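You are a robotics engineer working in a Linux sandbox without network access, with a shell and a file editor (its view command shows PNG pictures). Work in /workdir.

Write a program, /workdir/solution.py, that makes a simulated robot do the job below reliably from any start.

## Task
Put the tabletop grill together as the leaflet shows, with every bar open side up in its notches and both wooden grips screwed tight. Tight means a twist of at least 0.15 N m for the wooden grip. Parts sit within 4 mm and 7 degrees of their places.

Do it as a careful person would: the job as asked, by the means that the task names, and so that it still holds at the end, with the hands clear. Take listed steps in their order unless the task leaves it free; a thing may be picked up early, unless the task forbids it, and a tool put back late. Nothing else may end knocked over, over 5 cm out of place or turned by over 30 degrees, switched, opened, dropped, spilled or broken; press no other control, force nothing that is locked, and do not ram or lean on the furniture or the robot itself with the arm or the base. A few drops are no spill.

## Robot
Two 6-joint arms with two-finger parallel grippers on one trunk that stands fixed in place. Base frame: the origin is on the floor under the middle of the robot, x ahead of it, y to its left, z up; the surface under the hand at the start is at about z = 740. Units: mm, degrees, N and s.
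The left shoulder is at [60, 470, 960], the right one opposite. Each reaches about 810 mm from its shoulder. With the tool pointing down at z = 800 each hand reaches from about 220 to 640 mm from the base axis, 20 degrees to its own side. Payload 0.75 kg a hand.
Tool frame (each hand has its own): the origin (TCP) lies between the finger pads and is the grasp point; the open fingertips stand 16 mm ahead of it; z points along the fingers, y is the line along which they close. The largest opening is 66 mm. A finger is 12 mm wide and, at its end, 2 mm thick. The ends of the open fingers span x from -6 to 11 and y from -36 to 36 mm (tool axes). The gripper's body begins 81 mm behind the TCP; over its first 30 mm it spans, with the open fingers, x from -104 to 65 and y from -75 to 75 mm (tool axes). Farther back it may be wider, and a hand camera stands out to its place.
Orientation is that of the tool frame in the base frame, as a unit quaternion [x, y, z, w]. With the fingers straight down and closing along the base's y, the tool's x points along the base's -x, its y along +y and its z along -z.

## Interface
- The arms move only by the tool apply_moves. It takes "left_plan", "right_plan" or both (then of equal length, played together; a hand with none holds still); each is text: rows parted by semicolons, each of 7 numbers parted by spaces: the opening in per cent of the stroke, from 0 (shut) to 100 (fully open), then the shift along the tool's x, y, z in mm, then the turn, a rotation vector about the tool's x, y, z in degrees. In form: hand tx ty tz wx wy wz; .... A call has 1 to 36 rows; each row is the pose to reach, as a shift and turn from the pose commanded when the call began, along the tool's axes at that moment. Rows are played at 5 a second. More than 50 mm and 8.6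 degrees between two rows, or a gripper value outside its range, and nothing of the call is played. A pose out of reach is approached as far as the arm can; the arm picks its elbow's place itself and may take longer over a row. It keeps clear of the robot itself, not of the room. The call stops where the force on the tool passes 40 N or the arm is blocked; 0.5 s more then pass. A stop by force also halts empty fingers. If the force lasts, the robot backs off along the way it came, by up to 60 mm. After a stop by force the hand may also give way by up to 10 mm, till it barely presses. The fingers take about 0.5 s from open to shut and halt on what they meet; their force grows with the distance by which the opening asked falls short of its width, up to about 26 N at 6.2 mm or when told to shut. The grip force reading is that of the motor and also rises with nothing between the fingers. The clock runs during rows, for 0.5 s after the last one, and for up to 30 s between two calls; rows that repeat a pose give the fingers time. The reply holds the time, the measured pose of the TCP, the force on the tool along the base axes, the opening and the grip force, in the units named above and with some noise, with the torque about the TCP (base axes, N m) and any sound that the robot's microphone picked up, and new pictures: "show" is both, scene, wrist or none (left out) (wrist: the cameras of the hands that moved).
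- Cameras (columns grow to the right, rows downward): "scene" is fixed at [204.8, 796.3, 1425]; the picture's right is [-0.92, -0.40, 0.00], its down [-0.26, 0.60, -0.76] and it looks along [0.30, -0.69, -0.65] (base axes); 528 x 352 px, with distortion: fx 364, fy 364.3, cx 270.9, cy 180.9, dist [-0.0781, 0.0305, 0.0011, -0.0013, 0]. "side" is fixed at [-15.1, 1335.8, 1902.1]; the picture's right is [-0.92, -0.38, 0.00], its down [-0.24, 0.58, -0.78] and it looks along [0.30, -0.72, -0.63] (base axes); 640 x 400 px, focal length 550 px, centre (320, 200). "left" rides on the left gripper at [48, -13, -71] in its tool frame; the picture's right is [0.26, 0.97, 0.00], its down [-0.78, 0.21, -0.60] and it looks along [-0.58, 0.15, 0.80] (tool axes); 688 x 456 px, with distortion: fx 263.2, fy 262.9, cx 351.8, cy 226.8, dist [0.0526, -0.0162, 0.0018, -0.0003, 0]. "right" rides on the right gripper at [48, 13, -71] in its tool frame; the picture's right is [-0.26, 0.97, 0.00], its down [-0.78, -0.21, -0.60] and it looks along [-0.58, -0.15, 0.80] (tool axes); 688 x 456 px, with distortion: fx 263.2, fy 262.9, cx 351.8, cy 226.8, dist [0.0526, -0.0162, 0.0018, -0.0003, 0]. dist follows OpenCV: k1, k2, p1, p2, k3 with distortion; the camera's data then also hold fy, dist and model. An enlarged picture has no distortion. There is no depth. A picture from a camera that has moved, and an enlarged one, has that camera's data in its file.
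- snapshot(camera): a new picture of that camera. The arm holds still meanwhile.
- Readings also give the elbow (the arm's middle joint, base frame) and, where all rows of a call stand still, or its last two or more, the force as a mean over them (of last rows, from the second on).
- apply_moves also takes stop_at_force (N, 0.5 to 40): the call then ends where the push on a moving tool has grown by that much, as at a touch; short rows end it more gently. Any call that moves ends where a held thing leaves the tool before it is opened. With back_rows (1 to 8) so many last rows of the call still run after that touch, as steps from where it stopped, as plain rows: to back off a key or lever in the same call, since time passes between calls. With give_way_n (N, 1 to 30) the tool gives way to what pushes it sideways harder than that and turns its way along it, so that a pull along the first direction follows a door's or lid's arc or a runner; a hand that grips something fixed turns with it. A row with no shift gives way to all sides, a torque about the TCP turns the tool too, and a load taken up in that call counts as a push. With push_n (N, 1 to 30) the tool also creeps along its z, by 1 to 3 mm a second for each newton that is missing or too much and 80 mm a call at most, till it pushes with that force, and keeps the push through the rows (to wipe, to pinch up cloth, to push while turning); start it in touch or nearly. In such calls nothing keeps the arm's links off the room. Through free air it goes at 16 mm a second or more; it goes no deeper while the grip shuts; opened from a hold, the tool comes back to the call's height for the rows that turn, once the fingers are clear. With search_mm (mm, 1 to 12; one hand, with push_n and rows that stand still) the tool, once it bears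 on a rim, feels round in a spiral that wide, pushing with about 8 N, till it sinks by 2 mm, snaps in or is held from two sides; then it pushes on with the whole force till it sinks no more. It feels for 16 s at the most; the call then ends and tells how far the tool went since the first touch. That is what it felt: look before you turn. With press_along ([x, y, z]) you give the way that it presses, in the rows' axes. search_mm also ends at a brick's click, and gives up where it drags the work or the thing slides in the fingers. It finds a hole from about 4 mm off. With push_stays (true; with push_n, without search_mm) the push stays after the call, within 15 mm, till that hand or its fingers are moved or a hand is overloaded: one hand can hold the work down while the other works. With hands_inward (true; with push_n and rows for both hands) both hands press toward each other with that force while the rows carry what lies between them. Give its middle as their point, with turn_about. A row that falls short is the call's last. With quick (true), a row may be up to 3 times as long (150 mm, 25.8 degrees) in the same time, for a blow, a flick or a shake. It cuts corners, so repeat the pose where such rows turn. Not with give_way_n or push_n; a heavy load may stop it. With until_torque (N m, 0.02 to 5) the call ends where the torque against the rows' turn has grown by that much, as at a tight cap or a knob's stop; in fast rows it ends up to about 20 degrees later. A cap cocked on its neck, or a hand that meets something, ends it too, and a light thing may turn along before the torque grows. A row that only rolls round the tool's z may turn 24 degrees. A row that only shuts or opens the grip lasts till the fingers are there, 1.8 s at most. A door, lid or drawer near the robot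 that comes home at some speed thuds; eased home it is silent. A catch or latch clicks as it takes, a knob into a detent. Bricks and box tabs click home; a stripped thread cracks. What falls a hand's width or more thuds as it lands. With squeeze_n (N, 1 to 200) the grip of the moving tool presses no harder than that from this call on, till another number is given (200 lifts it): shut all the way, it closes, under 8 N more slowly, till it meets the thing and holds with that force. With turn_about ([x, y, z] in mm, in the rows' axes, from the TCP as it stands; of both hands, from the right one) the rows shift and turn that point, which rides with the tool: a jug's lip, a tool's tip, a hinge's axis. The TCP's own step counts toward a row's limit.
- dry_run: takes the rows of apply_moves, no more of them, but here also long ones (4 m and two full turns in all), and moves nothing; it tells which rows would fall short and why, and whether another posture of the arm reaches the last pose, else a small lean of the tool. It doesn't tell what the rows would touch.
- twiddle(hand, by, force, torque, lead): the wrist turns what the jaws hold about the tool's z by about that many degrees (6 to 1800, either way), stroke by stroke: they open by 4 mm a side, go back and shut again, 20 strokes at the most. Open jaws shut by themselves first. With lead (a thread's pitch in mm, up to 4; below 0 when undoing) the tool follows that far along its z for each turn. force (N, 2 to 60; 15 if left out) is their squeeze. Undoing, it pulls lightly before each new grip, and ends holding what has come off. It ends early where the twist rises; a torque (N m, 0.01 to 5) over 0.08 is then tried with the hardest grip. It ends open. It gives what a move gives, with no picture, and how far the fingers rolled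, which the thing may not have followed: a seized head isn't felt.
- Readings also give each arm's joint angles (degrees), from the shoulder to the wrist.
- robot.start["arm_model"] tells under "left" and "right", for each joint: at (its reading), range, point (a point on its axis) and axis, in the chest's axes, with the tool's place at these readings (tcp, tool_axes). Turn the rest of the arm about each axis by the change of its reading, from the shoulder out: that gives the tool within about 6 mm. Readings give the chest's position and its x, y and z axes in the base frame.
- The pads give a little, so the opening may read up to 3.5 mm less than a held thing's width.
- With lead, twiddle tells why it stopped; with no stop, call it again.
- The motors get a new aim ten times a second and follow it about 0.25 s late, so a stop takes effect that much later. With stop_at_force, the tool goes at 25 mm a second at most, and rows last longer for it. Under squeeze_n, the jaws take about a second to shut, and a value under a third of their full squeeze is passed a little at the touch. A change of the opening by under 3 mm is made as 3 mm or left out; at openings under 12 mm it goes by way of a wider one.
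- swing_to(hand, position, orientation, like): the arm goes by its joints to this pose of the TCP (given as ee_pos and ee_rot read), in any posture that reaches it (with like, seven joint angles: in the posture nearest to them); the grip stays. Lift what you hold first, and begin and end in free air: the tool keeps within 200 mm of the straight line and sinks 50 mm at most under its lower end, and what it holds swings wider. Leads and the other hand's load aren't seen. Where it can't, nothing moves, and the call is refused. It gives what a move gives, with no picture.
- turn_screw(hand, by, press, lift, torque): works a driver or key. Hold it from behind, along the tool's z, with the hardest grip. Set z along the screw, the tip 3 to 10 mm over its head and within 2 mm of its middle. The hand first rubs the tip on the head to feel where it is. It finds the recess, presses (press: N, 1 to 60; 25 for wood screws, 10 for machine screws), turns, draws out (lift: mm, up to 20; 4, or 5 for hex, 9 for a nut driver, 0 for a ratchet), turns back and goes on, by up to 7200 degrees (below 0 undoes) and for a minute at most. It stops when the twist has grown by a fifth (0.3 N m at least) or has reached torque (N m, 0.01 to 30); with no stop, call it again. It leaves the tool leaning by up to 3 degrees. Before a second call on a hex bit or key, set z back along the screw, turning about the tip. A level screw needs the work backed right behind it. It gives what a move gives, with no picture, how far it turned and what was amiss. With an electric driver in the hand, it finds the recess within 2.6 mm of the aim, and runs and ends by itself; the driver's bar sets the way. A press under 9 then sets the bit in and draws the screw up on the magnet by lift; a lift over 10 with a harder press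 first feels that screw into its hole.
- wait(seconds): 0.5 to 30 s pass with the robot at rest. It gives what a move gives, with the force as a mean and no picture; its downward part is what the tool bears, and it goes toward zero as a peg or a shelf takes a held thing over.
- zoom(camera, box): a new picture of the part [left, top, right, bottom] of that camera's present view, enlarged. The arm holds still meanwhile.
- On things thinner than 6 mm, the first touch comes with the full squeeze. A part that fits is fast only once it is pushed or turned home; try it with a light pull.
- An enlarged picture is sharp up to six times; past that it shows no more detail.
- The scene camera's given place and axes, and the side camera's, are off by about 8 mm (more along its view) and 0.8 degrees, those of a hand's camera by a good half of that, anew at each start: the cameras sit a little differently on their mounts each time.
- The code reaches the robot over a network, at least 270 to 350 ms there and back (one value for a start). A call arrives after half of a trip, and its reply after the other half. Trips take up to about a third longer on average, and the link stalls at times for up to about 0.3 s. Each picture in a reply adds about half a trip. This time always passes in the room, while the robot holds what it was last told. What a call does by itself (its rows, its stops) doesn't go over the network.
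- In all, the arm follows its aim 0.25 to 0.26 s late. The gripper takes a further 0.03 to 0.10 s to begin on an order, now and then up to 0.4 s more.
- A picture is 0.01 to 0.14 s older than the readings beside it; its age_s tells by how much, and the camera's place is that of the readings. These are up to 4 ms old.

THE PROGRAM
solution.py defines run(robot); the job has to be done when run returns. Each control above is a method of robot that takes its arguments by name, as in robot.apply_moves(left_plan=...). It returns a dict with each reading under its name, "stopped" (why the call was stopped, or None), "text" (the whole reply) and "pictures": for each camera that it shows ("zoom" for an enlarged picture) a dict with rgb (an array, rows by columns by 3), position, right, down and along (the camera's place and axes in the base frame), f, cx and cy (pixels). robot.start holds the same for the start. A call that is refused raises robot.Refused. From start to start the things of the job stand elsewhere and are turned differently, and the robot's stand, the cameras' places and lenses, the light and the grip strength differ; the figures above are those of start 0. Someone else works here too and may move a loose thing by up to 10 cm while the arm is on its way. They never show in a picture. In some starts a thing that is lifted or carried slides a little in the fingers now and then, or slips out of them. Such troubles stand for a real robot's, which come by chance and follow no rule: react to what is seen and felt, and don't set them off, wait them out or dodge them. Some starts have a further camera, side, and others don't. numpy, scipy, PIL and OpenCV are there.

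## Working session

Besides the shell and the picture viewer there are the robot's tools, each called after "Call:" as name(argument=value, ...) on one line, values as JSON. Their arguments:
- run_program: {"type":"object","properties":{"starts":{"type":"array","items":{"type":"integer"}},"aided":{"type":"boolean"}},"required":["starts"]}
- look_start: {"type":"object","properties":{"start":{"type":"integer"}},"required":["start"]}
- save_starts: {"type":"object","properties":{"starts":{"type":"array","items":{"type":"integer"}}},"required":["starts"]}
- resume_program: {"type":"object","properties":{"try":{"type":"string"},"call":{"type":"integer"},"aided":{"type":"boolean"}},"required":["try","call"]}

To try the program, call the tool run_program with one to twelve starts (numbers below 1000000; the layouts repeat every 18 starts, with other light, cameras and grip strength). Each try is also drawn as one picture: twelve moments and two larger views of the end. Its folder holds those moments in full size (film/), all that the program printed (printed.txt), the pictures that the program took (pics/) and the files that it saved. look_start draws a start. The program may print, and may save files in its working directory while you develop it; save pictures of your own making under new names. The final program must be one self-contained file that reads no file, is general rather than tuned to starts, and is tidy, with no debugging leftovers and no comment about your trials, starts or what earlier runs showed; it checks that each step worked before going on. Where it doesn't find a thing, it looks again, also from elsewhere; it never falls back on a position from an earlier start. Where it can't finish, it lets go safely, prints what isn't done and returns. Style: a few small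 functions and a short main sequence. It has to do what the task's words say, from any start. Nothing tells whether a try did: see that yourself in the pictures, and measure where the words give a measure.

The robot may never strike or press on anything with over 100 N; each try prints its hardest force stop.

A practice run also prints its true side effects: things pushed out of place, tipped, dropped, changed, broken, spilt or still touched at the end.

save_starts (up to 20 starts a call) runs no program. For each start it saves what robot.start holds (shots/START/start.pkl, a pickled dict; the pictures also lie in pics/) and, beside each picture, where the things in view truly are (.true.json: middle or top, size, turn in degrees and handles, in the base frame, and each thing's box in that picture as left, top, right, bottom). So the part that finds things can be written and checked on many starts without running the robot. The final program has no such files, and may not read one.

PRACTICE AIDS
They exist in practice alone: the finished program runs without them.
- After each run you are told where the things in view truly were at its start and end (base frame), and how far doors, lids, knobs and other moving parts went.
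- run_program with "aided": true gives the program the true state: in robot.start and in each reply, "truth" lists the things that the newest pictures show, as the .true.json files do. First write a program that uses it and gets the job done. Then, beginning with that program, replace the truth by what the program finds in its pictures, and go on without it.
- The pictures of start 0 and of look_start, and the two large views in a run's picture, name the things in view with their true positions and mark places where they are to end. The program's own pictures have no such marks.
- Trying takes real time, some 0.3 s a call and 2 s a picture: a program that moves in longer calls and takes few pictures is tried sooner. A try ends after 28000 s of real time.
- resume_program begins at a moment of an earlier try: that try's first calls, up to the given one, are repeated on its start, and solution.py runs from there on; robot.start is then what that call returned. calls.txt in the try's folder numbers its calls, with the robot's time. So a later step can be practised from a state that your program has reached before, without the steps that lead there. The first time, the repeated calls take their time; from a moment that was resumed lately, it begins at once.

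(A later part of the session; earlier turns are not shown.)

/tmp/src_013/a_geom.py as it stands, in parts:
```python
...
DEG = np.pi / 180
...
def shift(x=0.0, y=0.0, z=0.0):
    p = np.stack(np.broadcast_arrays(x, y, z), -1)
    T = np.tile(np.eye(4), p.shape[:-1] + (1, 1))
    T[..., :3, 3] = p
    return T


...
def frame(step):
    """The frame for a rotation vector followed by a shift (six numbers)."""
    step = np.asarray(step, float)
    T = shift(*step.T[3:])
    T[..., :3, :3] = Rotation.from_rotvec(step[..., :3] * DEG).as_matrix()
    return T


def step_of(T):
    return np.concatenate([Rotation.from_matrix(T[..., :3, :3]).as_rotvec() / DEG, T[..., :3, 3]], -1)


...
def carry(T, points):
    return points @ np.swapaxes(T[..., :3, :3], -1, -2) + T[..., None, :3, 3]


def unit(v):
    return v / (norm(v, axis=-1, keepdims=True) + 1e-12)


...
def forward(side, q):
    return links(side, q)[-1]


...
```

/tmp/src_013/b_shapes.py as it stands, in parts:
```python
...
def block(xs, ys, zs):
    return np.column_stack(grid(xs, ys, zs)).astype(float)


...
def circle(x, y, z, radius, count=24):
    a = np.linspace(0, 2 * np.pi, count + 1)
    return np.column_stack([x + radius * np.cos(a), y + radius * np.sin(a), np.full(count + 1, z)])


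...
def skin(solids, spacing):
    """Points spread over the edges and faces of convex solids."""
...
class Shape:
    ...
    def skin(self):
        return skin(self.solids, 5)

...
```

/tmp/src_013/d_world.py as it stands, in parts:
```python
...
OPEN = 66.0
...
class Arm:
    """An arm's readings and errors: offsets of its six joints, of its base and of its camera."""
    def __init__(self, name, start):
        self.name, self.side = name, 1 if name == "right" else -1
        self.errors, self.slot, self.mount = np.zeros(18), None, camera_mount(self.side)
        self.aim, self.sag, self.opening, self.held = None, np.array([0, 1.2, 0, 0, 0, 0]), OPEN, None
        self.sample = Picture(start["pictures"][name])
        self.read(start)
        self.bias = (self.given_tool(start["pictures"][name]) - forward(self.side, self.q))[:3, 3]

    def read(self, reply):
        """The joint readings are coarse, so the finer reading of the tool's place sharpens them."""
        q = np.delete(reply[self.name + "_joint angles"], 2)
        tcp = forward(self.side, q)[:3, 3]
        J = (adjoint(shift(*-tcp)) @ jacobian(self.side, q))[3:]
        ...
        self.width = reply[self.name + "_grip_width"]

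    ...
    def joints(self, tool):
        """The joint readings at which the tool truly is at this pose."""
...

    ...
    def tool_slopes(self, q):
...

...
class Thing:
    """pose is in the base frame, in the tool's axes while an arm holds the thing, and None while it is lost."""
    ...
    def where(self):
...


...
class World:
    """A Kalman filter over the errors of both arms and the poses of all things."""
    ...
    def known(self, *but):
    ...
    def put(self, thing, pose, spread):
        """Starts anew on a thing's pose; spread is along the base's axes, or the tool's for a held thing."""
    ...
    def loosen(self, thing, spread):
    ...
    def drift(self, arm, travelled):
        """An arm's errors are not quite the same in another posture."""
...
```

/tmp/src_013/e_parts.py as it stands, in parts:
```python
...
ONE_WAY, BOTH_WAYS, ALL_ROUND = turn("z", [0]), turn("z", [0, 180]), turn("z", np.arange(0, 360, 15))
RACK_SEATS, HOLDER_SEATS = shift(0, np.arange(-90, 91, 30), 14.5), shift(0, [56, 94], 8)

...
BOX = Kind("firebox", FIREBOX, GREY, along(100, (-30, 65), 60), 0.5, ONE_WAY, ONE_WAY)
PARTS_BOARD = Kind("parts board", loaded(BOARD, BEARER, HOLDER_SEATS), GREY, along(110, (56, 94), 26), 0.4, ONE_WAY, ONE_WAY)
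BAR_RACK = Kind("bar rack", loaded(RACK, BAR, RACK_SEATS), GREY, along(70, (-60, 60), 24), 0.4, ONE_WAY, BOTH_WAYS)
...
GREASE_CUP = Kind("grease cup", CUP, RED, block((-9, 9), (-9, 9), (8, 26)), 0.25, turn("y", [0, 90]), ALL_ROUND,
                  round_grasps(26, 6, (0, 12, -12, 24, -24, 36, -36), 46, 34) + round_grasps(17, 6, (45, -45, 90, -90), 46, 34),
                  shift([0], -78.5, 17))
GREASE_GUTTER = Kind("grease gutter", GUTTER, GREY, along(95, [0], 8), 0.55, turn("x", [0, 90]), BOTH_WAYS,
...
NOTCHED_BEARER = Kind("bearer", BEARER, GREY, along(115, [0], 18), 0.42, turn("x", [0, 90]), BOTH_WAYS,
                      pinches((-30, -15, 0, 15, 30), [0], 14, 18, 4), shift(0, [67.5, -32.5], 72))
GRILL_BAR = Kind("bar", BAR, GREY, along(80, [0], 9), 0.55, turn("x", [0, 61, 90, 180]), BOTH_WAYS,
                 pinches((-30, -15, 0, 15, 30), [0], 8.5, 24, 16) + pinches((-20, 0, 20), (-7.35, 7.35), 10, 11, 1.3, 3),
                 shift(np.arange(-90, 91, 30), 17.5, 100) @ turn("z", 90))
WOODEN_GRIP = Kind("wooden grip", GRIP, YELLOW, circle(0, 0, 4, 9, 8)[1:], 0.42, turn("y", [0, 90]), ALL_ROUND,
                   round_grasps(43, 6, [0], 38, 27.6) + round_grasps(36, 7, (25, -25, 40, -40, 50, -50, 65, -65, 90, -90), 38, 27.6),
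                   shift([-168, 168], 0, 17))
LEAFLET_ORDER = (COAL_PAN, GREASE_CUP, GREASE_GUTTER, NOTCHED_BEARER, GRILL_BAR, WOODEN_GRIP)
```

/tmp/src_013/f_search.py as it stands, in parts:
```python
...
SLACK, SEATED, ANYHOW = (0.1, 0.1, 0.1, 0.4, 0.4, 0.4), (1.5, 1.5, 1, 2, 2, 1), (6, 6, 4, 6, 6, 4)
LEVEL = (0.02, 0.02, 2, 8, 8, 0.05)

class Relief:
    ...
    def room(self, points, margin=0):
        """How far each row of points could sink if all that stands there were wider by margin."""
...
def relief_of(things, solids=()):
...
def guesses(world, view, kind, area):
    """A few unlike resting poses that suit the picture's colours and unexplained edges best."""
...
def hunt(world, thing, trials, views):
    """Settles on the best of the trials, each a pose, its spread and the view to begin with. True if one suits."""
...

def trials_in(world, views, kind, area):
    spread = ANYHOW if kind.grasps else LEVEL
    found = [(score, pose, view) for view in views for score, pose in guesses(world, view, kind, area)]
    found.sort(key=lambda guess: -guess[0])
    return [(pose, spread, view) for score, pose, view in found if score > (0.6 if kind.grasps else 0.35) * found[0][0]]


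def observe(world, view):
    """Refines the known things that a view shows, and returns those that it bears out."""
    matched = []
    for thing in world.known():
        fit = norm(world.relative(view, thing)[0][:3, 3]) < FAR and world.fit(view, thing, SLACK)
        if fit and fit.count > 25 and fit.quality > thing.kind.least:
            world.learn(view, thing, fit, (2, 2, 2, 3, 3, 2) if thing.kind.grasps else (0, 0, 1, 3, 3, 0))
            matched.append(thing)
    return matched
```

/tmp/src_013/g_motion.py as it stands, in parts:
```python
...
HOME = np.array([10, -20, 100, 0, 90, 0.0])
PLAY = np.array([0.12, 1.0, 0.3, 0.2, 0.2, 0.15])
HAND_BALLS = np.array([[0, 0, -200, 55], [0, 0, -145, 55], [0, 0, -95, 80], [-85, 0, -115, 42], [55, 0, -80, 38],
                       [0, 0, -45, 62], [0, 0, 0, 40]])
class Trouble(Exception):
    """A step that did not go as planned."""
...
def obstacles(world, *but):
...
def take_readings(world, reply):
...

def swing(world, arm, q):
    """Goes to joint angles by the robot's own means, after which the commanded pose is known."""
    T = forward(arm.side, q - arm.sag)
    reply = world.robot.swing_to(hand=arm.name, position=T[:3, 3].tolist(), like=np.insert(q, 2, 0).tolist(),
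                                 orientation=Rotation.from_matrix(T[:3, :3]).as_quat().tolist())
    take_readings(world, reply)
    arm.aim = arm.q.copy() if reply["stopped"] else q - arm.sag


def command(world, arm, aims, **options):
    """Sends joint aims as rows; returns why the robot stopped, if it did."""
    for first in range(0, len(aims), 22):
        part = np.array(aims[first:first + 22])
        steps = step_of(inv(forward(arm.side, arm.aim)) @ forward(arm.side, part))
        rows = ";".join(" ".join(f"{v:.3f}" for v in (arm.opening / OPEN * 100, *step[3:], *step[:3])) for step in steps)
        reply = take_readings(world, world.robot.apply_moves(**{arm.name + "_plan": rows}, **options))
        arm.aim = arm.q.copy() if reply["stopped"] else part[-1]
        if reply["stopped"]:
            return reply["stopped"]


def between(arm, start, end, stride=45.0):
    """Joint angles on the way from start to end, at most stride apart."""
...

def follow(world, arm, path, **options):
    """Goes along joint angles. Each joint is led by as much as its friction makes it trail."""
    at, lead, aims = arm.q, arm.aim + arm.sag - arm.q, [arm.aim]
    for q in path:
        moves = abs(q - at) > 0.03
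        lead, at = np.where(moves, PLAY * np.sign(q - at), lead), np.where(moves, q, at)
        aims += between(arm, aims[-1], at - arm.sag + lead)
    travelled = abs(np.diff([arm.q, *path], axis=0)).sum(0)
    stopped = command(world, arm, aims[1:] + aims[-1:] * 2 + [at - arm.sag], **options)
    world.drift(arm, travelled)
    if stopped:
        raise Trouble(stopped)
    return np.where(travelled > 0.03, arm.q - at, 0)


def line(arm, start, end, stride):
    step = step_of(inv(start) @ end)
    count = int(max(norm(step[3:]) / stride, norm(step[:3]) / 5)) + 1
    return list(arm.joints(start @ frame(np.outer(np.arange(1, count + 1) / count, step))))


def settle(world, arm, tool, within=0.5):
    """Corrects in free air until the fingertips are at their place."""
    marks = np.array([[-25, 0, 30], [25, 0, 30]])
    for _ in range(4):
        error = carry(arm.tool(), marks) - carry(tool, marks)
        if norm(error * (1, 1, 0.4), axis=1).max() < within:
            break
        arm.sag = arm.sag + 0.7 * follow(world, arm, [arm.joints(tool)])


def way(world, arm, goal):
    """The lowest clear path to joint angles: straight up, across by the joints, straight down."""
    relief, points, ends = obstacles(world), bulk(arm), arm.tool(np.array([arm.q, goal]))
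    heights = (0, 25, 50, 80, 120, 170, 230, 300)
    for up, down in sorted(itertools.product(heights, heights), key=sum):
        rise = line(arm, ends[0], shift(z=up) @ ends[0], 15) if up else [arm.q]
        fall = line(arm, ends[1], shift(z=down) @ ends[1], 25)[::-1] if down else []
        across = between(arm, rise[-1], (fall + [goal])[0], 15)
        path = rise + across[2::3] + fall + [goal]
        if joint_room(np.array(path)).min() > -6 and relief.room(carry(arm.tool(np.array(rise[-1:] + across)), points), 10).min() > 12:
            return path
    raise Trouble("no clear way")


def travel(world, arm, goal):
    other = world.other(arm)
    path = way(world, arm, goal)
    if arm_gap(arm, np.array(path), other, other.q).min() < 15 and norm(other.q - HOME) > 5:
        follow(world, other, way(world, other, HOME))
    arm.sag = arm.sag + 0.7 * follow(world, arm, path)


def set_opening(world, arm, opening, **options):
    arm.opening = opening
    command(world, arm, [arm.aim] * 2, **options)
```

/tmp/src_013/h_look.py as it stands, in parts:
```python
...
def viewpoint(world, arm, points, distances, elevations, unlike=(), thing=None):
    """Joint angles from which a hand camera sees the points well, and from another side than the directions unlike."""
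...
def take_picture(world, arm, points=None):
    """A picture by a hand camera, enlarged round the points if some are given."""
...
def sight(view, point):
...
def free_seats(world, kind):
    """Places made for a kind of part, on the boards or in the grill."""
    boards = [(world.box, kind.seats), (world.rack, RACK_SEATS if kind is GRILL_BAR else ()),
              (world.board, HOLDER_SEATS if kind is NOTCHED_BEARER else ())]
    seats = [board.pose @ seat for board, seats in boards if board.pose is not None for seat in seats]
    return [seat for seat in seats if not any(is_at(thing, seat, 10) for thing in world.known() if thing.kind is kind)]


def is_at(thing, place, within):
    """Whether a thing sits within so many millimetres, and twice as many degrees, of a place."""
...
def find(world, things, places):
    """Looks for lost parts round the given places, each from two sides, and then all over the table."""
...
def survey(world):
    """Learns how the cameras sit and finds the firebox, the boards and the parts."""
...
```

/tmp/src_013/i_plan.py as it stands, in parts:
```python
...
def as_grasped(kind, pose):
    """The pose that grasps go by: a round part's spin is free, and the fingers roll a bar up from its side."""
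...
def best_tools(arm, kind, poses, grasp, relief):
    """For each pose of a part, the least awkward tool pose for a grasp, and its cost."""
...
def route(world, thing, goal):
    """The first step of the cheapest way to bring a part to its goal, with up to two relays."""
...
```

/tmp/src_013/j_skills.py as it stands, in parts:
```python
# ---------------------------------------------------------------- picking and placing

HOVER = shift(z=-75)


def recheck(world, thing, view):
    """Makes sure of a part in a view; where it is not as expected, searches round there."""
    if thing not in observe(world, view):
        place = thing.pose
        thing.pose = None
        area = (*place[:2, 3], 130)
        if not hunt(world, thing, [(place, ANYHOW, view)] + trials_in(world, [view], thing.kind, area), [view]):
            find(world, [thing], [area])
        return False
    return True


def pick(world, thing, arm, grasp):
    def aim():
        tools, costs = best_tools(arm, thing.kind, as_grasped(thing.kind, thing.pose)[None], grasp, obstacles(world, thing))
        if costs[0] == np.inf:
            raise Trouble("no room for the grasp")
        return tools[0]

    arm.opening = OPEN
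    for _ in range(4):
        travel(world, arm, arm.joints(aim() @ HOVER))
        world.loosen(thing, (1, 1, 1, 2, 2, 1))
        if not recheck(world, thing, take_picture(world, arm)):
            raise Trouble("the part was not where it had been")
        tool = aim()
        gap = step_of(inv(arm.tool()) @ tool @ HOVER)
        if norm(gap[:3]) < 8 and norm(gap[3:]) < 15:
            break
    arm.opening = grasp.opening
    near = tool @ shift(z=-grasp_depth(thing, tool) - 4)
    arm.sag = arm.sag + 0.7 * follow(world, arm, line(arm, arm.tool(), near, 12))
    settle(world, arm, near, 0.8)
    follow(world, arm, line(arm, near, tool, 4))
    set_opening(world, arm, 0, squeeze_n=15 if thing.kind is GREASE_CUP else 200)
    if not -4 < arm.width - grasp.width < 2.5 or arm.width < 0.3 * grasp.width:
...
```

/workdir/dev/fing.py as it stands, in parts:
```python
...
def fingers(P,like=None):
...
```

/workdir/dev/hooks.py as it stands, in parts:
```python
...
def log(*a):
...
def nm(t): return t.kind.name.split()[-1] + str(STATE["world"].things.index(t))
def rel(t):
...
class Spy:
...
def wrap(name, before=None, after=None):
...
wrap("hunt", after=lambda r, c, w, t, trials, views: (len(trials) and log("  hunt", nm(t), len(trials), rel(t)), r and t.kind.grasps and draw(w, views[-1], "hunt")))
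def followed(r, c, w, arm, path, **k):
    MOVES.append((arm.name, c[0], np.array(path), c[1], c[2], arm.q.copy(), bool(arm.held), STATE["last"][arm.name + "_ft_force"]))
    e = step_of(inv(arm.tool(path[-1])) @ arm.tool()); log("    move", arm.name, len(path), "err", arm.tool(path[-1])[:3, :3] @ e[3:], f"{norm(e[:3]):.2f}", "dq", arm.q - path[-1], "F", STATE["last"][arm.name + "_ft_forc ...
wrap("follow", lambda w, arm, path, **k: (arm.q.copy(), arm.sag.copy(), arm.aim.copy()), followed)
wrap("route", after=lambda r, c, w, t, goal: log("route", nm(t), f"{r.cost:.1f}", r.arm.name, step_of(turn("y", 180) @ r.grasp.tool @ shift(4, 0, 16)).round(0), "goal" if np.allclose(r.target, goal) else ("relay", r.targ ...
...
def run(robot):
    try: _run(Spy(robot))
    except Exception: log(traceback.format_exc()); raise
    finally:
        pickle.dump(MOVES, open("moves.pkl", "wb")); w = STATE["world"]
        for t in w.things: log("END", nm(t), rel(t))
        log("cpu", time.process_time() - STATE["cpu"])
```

```bash
cd /workdir
python3 - <<'E'
p='src/g_motion.py'; s=open(p).read()
s=s.replace('''PLAY = np.array([0.12, 1.0, 0.3, 0.2, 0.2, 0.15])
''','')
a=s.index('def swing('); b=s.index('def command(')
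s=s[:a]+'''def lead(arm, q, sense):
    """How far ahead of each joint its aim lies while it turns in this sense. The shoulder's grows with its load."""
    load = 0.68 * np.sin((q[1] + 11) * DEG) + 0.41 * np.sin((q[1] + q[2]) * DEG)
    play, sag = arm.trim + [[0.13, 0.47 + 0.78 * load, 0.4, 0.17, 0.17, 0.12], [0, 1.68 * load, 0.33, 0, 0.1, 0]]
    return sense * play - sag


def swing(world, arm, q):
    """Goes to joint angles by the robot's own means, after which the commanded pose is known."""
    aim = q + lead(arm, q, 0)
    T = forward(arm.side, aim)
    reply = world.robot.swing_to(hand=arm.name, position=T[:3, 3].tolist(), like=np.insert(q, 2, 0).tolist(),
                                 orientation=Rotation.from_matrix(T[:3, :3]).as_quat().tolist())
    take_readings(world, reply)
    arm.aim, arm.sense = arm.q.copy() if reply["stopped"] else aim, np.zeros(6)


'''+s[b:]
a=s.index('def follow('); b=s.index('def line(')
s=s[:a]+'''def follow(world, arm, path, onward=False, **options):
    """Goes along joint angles, each joint led by as much as it trails. onward builds on the lead that it has now."""
    at, aims = arm.q, [arm.aim]
    extra = onward * (arm.aim - at - lead(arm, at, arm.sense))
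    for q in path:
        moves = abs(q - at) > 0.03
        arm.sense, at = np.where(moves, np.sign(q - at), arm.sense), np.where(moves, q, at)
        aims += between(arm, aims[-1], at + lead(arm, at, arm.sense) + extra)
    world.drift(arm, abs(np.diff([arm.q, *path], axis=0)).sum(0))
    stopped = command(world, arm, aims[1:] + aims[-1:] * (not onward), **options)
    if stopped:
        arm.sense = np.zeros(6)
        raise Trouble(stopped)


'''+s[b:]
a=s.index('def settle('); b=s.index('def way(')
s=s[:a]+'''def nudge(world, arm, tool, marks):
    """A short step that brings marks (tool axes) to where they are at a tool pose; the big joints turn back only for much."""
    points, twists, weights = carry(arm.tool(), marks), arm.tool_slopes(arm.q)[:, :6].T, (1, 1, 0.5)
    J = ((np.cross(twists[:, None, :3] * DEG, points) + twists[:, None, 3:]) * weights).reshape(6, -1).T
    error = ((carry(tool, marks) - points) * weights).ravel()
    step = np.linalg.lstsq(J, error, rcond=None)[0]
    free = (step * arm.sense >= 0) | (abs(step) > (0, 0.6, 0.5, 0, 0, 0))
    follow(world, arm, [arm.q + np.linalg.lstsq(J * free, error, rcond=None)[0]], onward=True)


def settle(world, arm, tool, marks, within):
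    """Corrects in free air until the marks are at their places."""
    for _ in range(4):
        if norm((carry(arm.tool(), marks) - carry(tool, marks)) * (1, 1, 0.3), axis=1).max() < within:
            break
        nudge(world, arm, tool, marks)


'''+s[b:]
s=s.replace('''    arm.sag = arm.sag + 0.7 * follow(world, arm, path)
''','''    follow(world, arm, path)
    miss = (arm.q - goal).clip(-0.5, 0.5) * (abs(path[0] - goal) > 3)
    arm.trim += 0.15 * np.array([-arm.sense * miss, miss])
''')
s=s.replace('''def set_opening(world, arm, opening, **options):
    arm.opening = opening
    command(world, arm, [arm.aim] * 2, **options)
''','''def set_opening(world, arm, opening, **options):
    """Lets the arm go slack where it is and moves the fingers."""
    arm.opening, arm.sense = opening, 0.5 * arm.sense
    command(world, arm, [arm.q + lead(arm, arm.q, arm.sense)] * 2, **options)
''')
open(p,'w').write(s)

p='src/d_world.py'; s=open(p).read()
s=s.replace('''        self.aim, self.sag, self.opening, self.held = None, np.array([0, 1.2, 0, 0, 0, 0]), OPEN, None
''','''        self.aim, self.sense, self.trim, self.opening, self.held = None, np.zeros(6), np.zeros((2, 6)), OPEN, None
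''')
open(p,'w').write(s)

p='src/e_parts.py'; s=open(p).read()
s=s.replace("shift([0], -78.5, 17))","shift([0], -78.5, 19))").replace("10, 11, 1.3, 3)","9, 11, 1.3, 8)")
s=s.replace("RACK_SEATS, HOLDER_SEATS = shift(0, np.arange(-90, 91, 30), 14.5), shift(0, [56, 94], 8)","RACK_SEATS, HOLDER_SEATS, PEG_SEATS = shift(0, np.arange(-90, 91, 30), 14.5), shift(0, [56, 94], 8), shift(125, [-35, -85], 8)")
open(p,'w').write(s)

p='src/h_look.py'; s=open(p).read()
s=s.replace('''              (world.board, HOLDER_SEATS if kind is NOTCHED_BEARER else ())]''','''              (world.board, HOLDER_SEATS if kind is NOTCHED_BEARER else PEG_SEATS if kind is WOODEN_GRIP else ())]''')
open(p,'w').write(s)

p='src/f_search.py'; s=open(p).read()
a=s.index('def trials_in('); b=s.index('def observe(')
s=s[:a]+'''def lies_flat(relief, shape, poses):
    """Whether all that is under a shape is level with its underside."""
    points = carry(poses, shape.skin[::1 + len(shape.skin) // 60])
    points[..., 2] = points[..., 2].min(-1, keepdims=True)
    return abs(relief.room(points[..., None, :])).max(-1) < 1.5


def trials_in(world, views, kind, area):
    relief = relief_of(world.known())
    found = [(score, pose, view) for view in views for score, pose in guesses(world, view, kind, area)]
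    found.sort(key=lambda guess: -guess[0])
    return [(pose, LEVEL if not kind.grasps else FLAT if lies_flat(relief, kind.shape, pose) else ANYHOW, view)
            for score, pose, view in found if score > (0.6 if kind.grasps else 0.35) * found[0][0]]


'''+s[b:]
s=s.replace("LEVEL = (0.02, 0.02, 2, 8, 8, 0.05)","LEVEL, FLAT = (0.02, 0.02, 2, 8, 8, 0.05), (0.7, 0.7, 4, 6, 6, 0.7)")
open(p,'w').write(s)

open('src/j_skills.py','w').write('''# ---------------------------------------------------------------- picking and placing

HOVER = shift(z=-75)
FINGERTIPS = block((-25, 25), (-15, 15), [16])
SPIRAL = np.concatenate([circle(0, 0, 0, radius, count)[1:, :2] for radius, count in ((0, 1), (1.5, 6), (3, 9))])


def recheck(world, thing, view):
    """Makes sure of a part in a view; where it is not as expected, searches round there."""
    if thing not in observe(world, view):
        place = thing.pose
        thing.pose = None
        area = (*place[:2, 3], 130)
        if not hunt(world, thing, [(place, ANYHOW, view)] + trials_in(world, [view], thing.kind, area), [view]):
            find(world, [thing], [area])
        return False
    return True


def pick(world, thing, arm, grasp):
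    def aim():
        tools, costs = best_tools(arm, thing.kind, as_grasped(thing.kind, thing.pose)[None], grasp, obstacles(world, thing))
        if costs[0] == np.inf:
            raise Trouble("no room for the grasp")
        return tools[0]

    arm.opening = OPEN
    world.loosen(thing, (0.3, 0.3, 1, 1.5, 1.5, 0.3))
    for _ in range(4):
        travel(world, arm, arm.joints(aim() @ HOVER))
        if not recheck(world, thing, take_picture(world, arm)):
            raise Trouble("the part was not where it had been")
        tool = aim()
        gap = step_of(inv(arm.tool()) @ tool @ HOVER)
        if norm(gap[:3]) < 8 and norm(gap[3:]) < 15:
            break
    arm.opening, depth = grasp.opening, grasp_depth(thing, tool) + 4
    follow(world, arm, line(arm, arm.tool(), tool @ shift(z=-depth), 12))
    settle(world, arm, tool @ shift(z=-depth), FINGERTIPS, 1.2)
    for left in (0.6 * depth, 0.25 * depth, 0):
        nudge(world, arm, tool @ shift(z=-left), FINGERTIPS)
    settle(world, arm, tool, FINGERTIPS, 1.2)
    set_opening(world, arm, 0, squeeze_n=15 if thing.kind is GREASE_CUP else 200)
    if not -4 < arm.width - grasp.width < 2.5 or arm.width < 0.3 * grasp.width:
        missed = arm.width
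        let_go(world, arm, grasp.opening)
        world.loosen(thing, ANYHOW)
        raise Trouble(f"the fingers shut to {missed} mm")
    held = inv(arm.tool()) @ tool @ inv(grasp.tool)
    centred = frame(step_of(held @ grasp.tool) * (0, 1, 0, 1, 0, 1)) @ inv(grasp.tool)
    thing.holder, thing.grasp, arm.held = arm, grasp, thing
    world.put(thing, centred, (0.7, 1, 0.7, 1, 0.4, 1))


def grasp_depth(thing, tool):
    """How far the fingertips reach down past the part's top."""
    own = carry(inv(tool) @ thing.pose, thing.shape.skin)
    return 16 - own[norm(own[:, :2], axis=1) < 25, 2].min()


def let_go(world, arm, opening):
    """Opens the fingers and draws them back."""
    thing, arm.held = arm.held, None
    if thing:
        pose, thing.holder = thing.where(), None
        world.put(thing, pose, (2, 2, 1.5, 2, 2, 2))
    set_opening(world, arm, opening)
    start = arm.tool()
    follow(world, arm, line(arm, start, start @ shift(z=-30), 6))
    arm.opening = OPEN
    follow(world, arm, line(arm, arm.tool(), start @ HOVER, 15))


def outline(thing):
    """Points on a part and round it."""
    points = carry(thing.where(), thing.shape.skin[::1 + len(thing.shape.skin) // 40])
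    return points, np.concatenate([points + d for d in block((-30, 30), (-30, 30), [-15])])


def watch(world, thing):
    """Measures how a part sits in the fingers, by the hand's own camera and by the other's."""
    arm, other = thing.holder, world.other(thing.holder)
    world.loosen(thing, (0.3, 4, 0.3, 3, 0.1, 3))
    observe(world, take_picture(world, arm))
    points, around = outline(thing)
    unlike = [unit(thing.where()[:3, 0] * sign) for sign in (1, -1)] if thing.kind.spins is BOTH_WAYS else []
    for _ in range(2):
        q = viewpoint(world, other, points, (220, 480), (25, 60), unlike, thing)
        if q is None:
            break
        travel(world, other, q)
        view = take_picture(world, other, around)
        if thing in observe(world, view):
            return
        unlike.append(sight(view, points.mean(0)))


def insert(world, thing, place, slack):
    """Lowers a held part until it bears; where it is then over slack too high, feels round for the way in."""
    arm, tool, offsets, excess = thing.holder, place @ inv(thing.pose), list(SPIRAL), 0
    span = max(25, 0.7 * thing.shape.high[0])
    marks = carry(thing.pose, block((-span, span), (-25, 25), [0]))

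    def height():
        return (thing.where() - place)[2, 3]

    settle(world, arm, shift(z=height()) @ tool, marks, 0.8)
    while height() > -8:
        before, down = height(), 4.5 * (excess < 6)
        if not down and (before < slack or len(offsets) == 1):
            break
        offsets = offsets[not down:]
        nudge(world, arm, shift(*offsets[0], before - down) @ tool, marks)
        excess = max(0, excess + down - (before - height()))
    return height() < slack


def put_down(world, thing, target):
    arm, kind, relief = thing.holder, thing.kind, obstacles(world)
    tools, _ = best_tools(arm, kind, target[None], thing.grasp._replace(tool=inv(thing.pose)), relief)
    place = inv(world.box.pose) @ tools[0] @ thing.pose
    above = shift(z=8 - relief.room(carry(target, kind.shape.skin), 5))
    travel(world, arm, arm.joints(above @ tools[0]))
    watch(world, thing)
    insert(world, thing, world.box.pose @ place, 2)
    let_go(world, arm, thing.grasp.opening)
    views = [take_picture(world, arm), take_picture(world, world.other(arm), outline(thing)[1])]
    released, thing.pose = thing.pose, None
    for view in views:
        observe(world, view)
    if not hunt(world, thing, [(world.box.pose @ place, SEATED, views[1]), (released, ANYHOW, views[1])], views):
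        find(world, [thing], [(*released[:2, 3], 130)])


def install(world, kind, seat):
    """Brings one part of a kind to a seat in the grill; True once it is seen to sit there."""
    for _ in range(4):
        things = [thing for thing in world.known() if thing.kind is kind]
        if any(is_at(thing, world.box.pose @ seat, 2.5) for thing in things):
            return True
        loose = [thing for thing in things if not thing.done]
        try:
            step, thing = min(((route(world, thing, world.box.pose @ seat), thing) for thing in loose[:1]), key=lambda pair: pair[0].cost)
            if step.cost == np.inf:
                raise Trouble("out of reach")
            pick(world, thing, step.arm, step.grasp)
            put_down(world, thing, route(world, thing, world.box.pose @ seat).target)
            thing.done = is_at(thing, world.box.pose @ seat, 2.5)
        except Trouble as trouble:
            print("trouble", trouble)
    return False


''')

p='dev/hooks.py'; s=open(p).read()
s=s.replace("(arm.q.copy(), arm.sag.copy(), arm.aim.copy()), followed)","(arm.q.copy(), arm.sense.copy(), arm.aim.copy()), followed)")
s=s.replace('''def followed(r, c, w, arm, path, **k):
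    MOVES.append((arm.name, c[0], np.array(path), c[1], c[2], arm.q.copy(), bool(arm.held), STATE["last"][arm.name + "_ft_force"]))
''','''def nudged(r, c, w, arm, tool, marks):
    e = carry(arm.tool(), marks) - carry(tool, marks); d = arm.tool()[:3, 3] - c
    log("    nudge", arm.name, "moved", d, "err", e.mean(0), f"max {norm(e[:, :2], axis=1).max():.1f} elbow {arm.q[2]:.0f} F", STATE["last"][arm.name + "_ft_force"])
wrap("nudge", lambda w, arm, *a: arm.tool()[:3, 3], nudged)
wrap("insert", lambda w, t, *a: log("insert", nm(t), rel(t)), lambda r, c, w, t, place, *a: log("inserted", r, nm(t), step_of(inv(place) @ t.where())))
def followed(r, c, w, arm, path, **k):
    MOVES.append((arm.name, c[0], np.array(path), arm.sense.copy(), arm.aim.copy(), arm.q.copy(), bool(arm.held), k.get("onward", False)))
    if k.get("onward"): return
''')
s=s.replace('''        log("cpu", time''','''        for a in w.arms: log(a.name, "trim", *a.trim)
        log("cpu", time''')
open(p,'w').write(s)
E
cat > dev/x2.py <<'E'

def run(robot):
    robot = Spy(robot); arms = [Arm(name, robot.start) for name in ("left", "right")]
    kinds = [BOX, PARTS_BOARD, BAR_RACK] + [kind for kind in LEAFLET_ORDER for _ in kind.seats]
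    world = World(robot, arms, [Thing(kind) for kind in kinds])
    survey(world)
    thing = world.things[-1] if world.things[-1].pose[2, 2] > .9 else world.things[-2]
    seat = min(WOODEN_GRIP.seats, key=lambda s: (world.box.pose @ s)[1, 3])
    step = route(world, thing, world.box.pose @ seat); arm = step.arm
    pick(world, thing, arm, step.grasp)
    target = world.box.pose @ seat; relief = obstacles(world)
    tools, _ = best_tools(arm, thing.kind, target[None], thing.grasp._replace(tool=inv(thing.pose)), relief)
    place = inv(world.box.pose) @ tools[0] @ thing.pose
    travel(world, arm, arm.joints(shift(z=21) @ tools[0])); watch(world, thing)
    log("MARK hover")
    insert(world, thing, world.box.pose @ place, 11.5)
    log("MARK in", rel(thing))
    def look():
        observe(world, take_picture(world, world.other(arm), carry(world.box.pose @ seat, block((-30, 30), (-30, 30), (0, 70)))))
    look()
    for k in range(5):
        r = take_readings(world, robot.twiddle(hand=arm.name, by=720, force=20, torque=0.25, lead=1)); log(r["text"]); log("TW", rel(thing), arm.q, arm.width)
        world.loosen(thing, (1, 1, 1, 1, 1, 3)); look()
E
dev/mk.sh dev/hooks.py dev/x2.py
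```

```text
1508 solution.py
```

Call:
run_program(starts=[11,9,1])

```text
start 11: the program ran to its end; ended at 201 s after 70 calls; force stops 0; side effects: none; picture: runs/016_start11/film.png
truly, at the start (base frame, mm): grill firebox middle [397.0, 30.0, 787.0], turned -90.0 degrees; grill bar middle [323.0, 467.0, 761.0], turned -79.0 degrees; grill bar middle [329.0, 437.0, 761.0], turned -79.0 degrees; grill bar middle [335.0, 408.0, 761.0], turned -79.0 degrees; grill bar middle [340.0, 378.0, 761.0], turned -79.0 degrees; grill bar middle [346.0, 349.0, 761.0], turned -79.0 degrees; grill bar middle [352.0, 320.0, 761.0], turned -79.0 degrees; grill bar middle [358.0, 290.0, 761.0], turned -79.0 degrees; notched bearer middle [408.0, -204.0, 766.0], turned -2.0 degrees; notched bearer middle [407.0, -242.0, 766.0], turned -2.0 degrees; grease gutter middle [405.0, -284.0, 756.0], turned -2.0 degrees; coal pan middle [342.0, -360.0, 767.0], turned -2.0 degrees; grease cup middle [470.0, -361.0, 765.0], turned -92.0 degrees; wooden grip middle [528.0, -338.0, 773.0], turned -92.0 degrees; wooden grip middle [526.0, -388.0, 773.0], turned -92.0 degrees; grill bar board middle [340.0, 378.0, 751.0], turned -79.0 degrees
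truly, at the end (base frame, mm): grill firebox middle [397.0, 30.0, 787.0], turned -90.0 degrees; grill bar middle [323.0, 467.0, 761.0], turned -79.0 degrees; grill bar middle [329.0, 437.0, 761.0], turned -79.0 degrees; grill bar middle [335.0, 408.0, 761.0], turned -79.0 degrees; grill bar middle [340.0, 378.0, 761.0], turned -79.0 degrees; grill bar middle [346.0, 349.0, 761.0], turned -79.0 degrees; grill bar middle [352.0, 320.0, 761.0], turned -79.0 degrees; grill bar middle [358.0, 290.0, 761.0], turned -79.0 degrees; notched bearer middle [408.0, -204.0, 766.0], turned -2.0 degrees; notched bearer middle [407.0, -242.0, 766.0], turned -2.0 degrees; grease gutter middle [405.0, -284.0, 756.0], turned -2.0 degrees; coal pan middle [342.0, -360.0, 767.0], turned -2.0 degrees; grease cup middle [470.0, -361.0, 765.0], turned -92.0 degrees; wooden grip middle [528.0, -338.0, 773.0], turned -92.0 degrees; wooden grip middle [396.0, -138.0, 788.0], turned 123.0 degrees; grill parts board middle [405.0, -298.0, 750.0], turned -92.0 degrees

start 9: the program ran to its end; ended at 411 s after 75 calls; force stops 0; side effects: none; picture: runs/016_start9/film.png
truly, at the start (base frame, mm): grill firebox middle [415.0, -10.0, 787.0], turned -90.0 degrees; grill bar middle [499.0, 453.0, 746.0], turned -78.0 degrees; grill bar middle [454.0, 375.0, 761.0], turned -87.0 degrees; grill bar middle [456.0, 345.0, 761.0], turned -87.0 degrees; grill bar middle [458.0, 315.0, 761.0], turned -87.0 degrees; grill bar middle [460.0, 285.0, 761.0], turned -87.0 degrees; grill bar middle [462.0, 255.0, 761.0], turned -87.0 degrees; grill bar middle [464.0, 225.0, 761.0], turned -87.0 degrees; notched bearer middle [395.0, -257.0, 766.0], turned -2.0 degrees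; notched bearer middle [394.0, -295.0, 766.0], turned -2.0 degrees; grease gutter middle [392.0, -337.0, 756.0], turned -2.0 degrees; coal pan middle [330.0, -413.0, 767.0], turned -2.0 degrees; grease cup middle [458.0, -413.0, 765.0], turned -92.0 degrees; wooden grip middle [516.0, -390.0, 773.0], turned -92.0 degrees; wooden grip middle [514.0, -440.0, 773.0], turned -92.0 degrees; grill bar board middle [458.0, 315.0, 751.0], turned -87.0 degrees
truly, at the end (base frame, mm): grill firebox middle [412.0, -8.0, 787.0], turned -91.0 degrees; grill bar middle [499.0, 453.0, 746.0], turned -78.0 degrees; grill bar middle [454.0, 375.0, 761.0], turned -87.0 degrees; grill bar middle [456.0, 345.0, 761.0], turned -87.0 degrees; grill bar middle [458.0, 315.0, 761.0], turned -87.0 degrees; grill bar middle [460.0, 285.0, 761.0], turned -87.0 degrees; grill bar middle [462.0, 255.0, 761.0], turned -87.0 degrees; grill bar middle [464.0, 225.0, 761.0], turned -87.0 degrees; notched bearer middle [395.0, -257.0, 766.0], turned -2.0 degrees; notched bearer middle [394.0, -295.0, 766.0], turned -2.0 degrees; grease gutter middle [392.0, -337.0, 756.0], turned -2.0 degrees; coal pan middle [330.0, -413.0, 767.0], turned -2.0 degrees; grease cup middle [458.0, -413.0, 765.0], turned -92.0 degrees; wooden grip middle [516.0, -390.0, 773.0], turned -92.0 degrees; wooden grip middle [410.0, -176.0, 784.0], turned 39.0 degrees; grill parts board middle [392.0, -351.0, 750.0], turned -92.0 degrees

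start 1: the program ran to its end; ended at 414 s after 74 calls; force stops 0; side effects: none; picture: runs/016_start1/film.png
truly, at the start (base frame, mm): grill firebox middle [405.0, -66.0, 787.0], turned -93.0 degrees; grill bar middle [391.0, 364.0, 761.0], turned -99.0 degrees; grill bar middle [386.0, 335.0, 761.0], turned -99.0 degrees; grill bar middle [381.0, 305.0, 761.0], turned -99.0 degrees; grill bar middle [376.0, 275.0, 761.0], turned -99.0 degrees; grill bar middle [371.0, 246.0, 761.0], turned -99.0 degrees; grill bar middle [367.0, 216.0, 761.0], turned -99.0 degrees; grill bar middle [362.0, 187.0, 761.0], turned -99.0 degrees; notched bearer middle [400.0, -301.0, 766.0], turned 0.0 degrees; notched bearer middle [400.0, -339.0, 766.0], turned 0.0 degrees; grease gutter middle [442.0, -376.0, 756.0], turned -177.0 degrees; coal pan middle [281.0, -472.0, 767.0], turned -1.0 degrees; grease cup middle [475.0, -441.0, 765.0], turned 38.0 degrees; wooden grip middle [525.0, -430.0, 773.0], turned -90.0 degrees; wooden grip middle [525.0, -480.0, 773.0], turned -90.0 degrees; grill parts board middle [400.0, -395.0, 750.0], turned -90.0 degrees
truly, at the end (base frame, mm): grill firebox middle [405.0, -60.0, 787.0], turned -93.0 degrees; grill bar middle [391.0, 364.0, 761.0], turned -99.0 degrees; grill bar middle [386.0, 335.0, 761.0], turned -99.0 degrees; grill bar middle [381.0, 305.0, 761.0], turned -99.0 degrees; grill bar middle [376.0, 275.0, 761.0], turned -99.0 degrees; grill bar middle [371.0, 246.0, 761.0], turned -99.0 degrees; grill bar middle [367.0, 216.0, 761.0], turned -99.0 degrees; grill bar middle [362.0, 187.0, 761.0], turned -99.0 degrees; notched bearer middle [400.0, -301.0, 766.0], turned 0.0 degrees;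 notched bearer middle [400.0, -339.0, 766.0], turned 0.0 degrees; grease gutter middle [442.0, -376.0, 756.0], turned -177.0 degrees; coal pan middle [281.0, -472.0, 767.0], turned -1.0 degrees; grease cup middle [475.0, -441.0, 765.0], turned 38.0 degrees; wooden grip middle [525.0, -430.0, 773.0], turned -90.0 degrees; wooden grip middle [396.0, -228.0, 786.0], turned -135.0 degrees; grill parts board middle [400.0, -395.0, 750.0], turned -90.0 degrees
```

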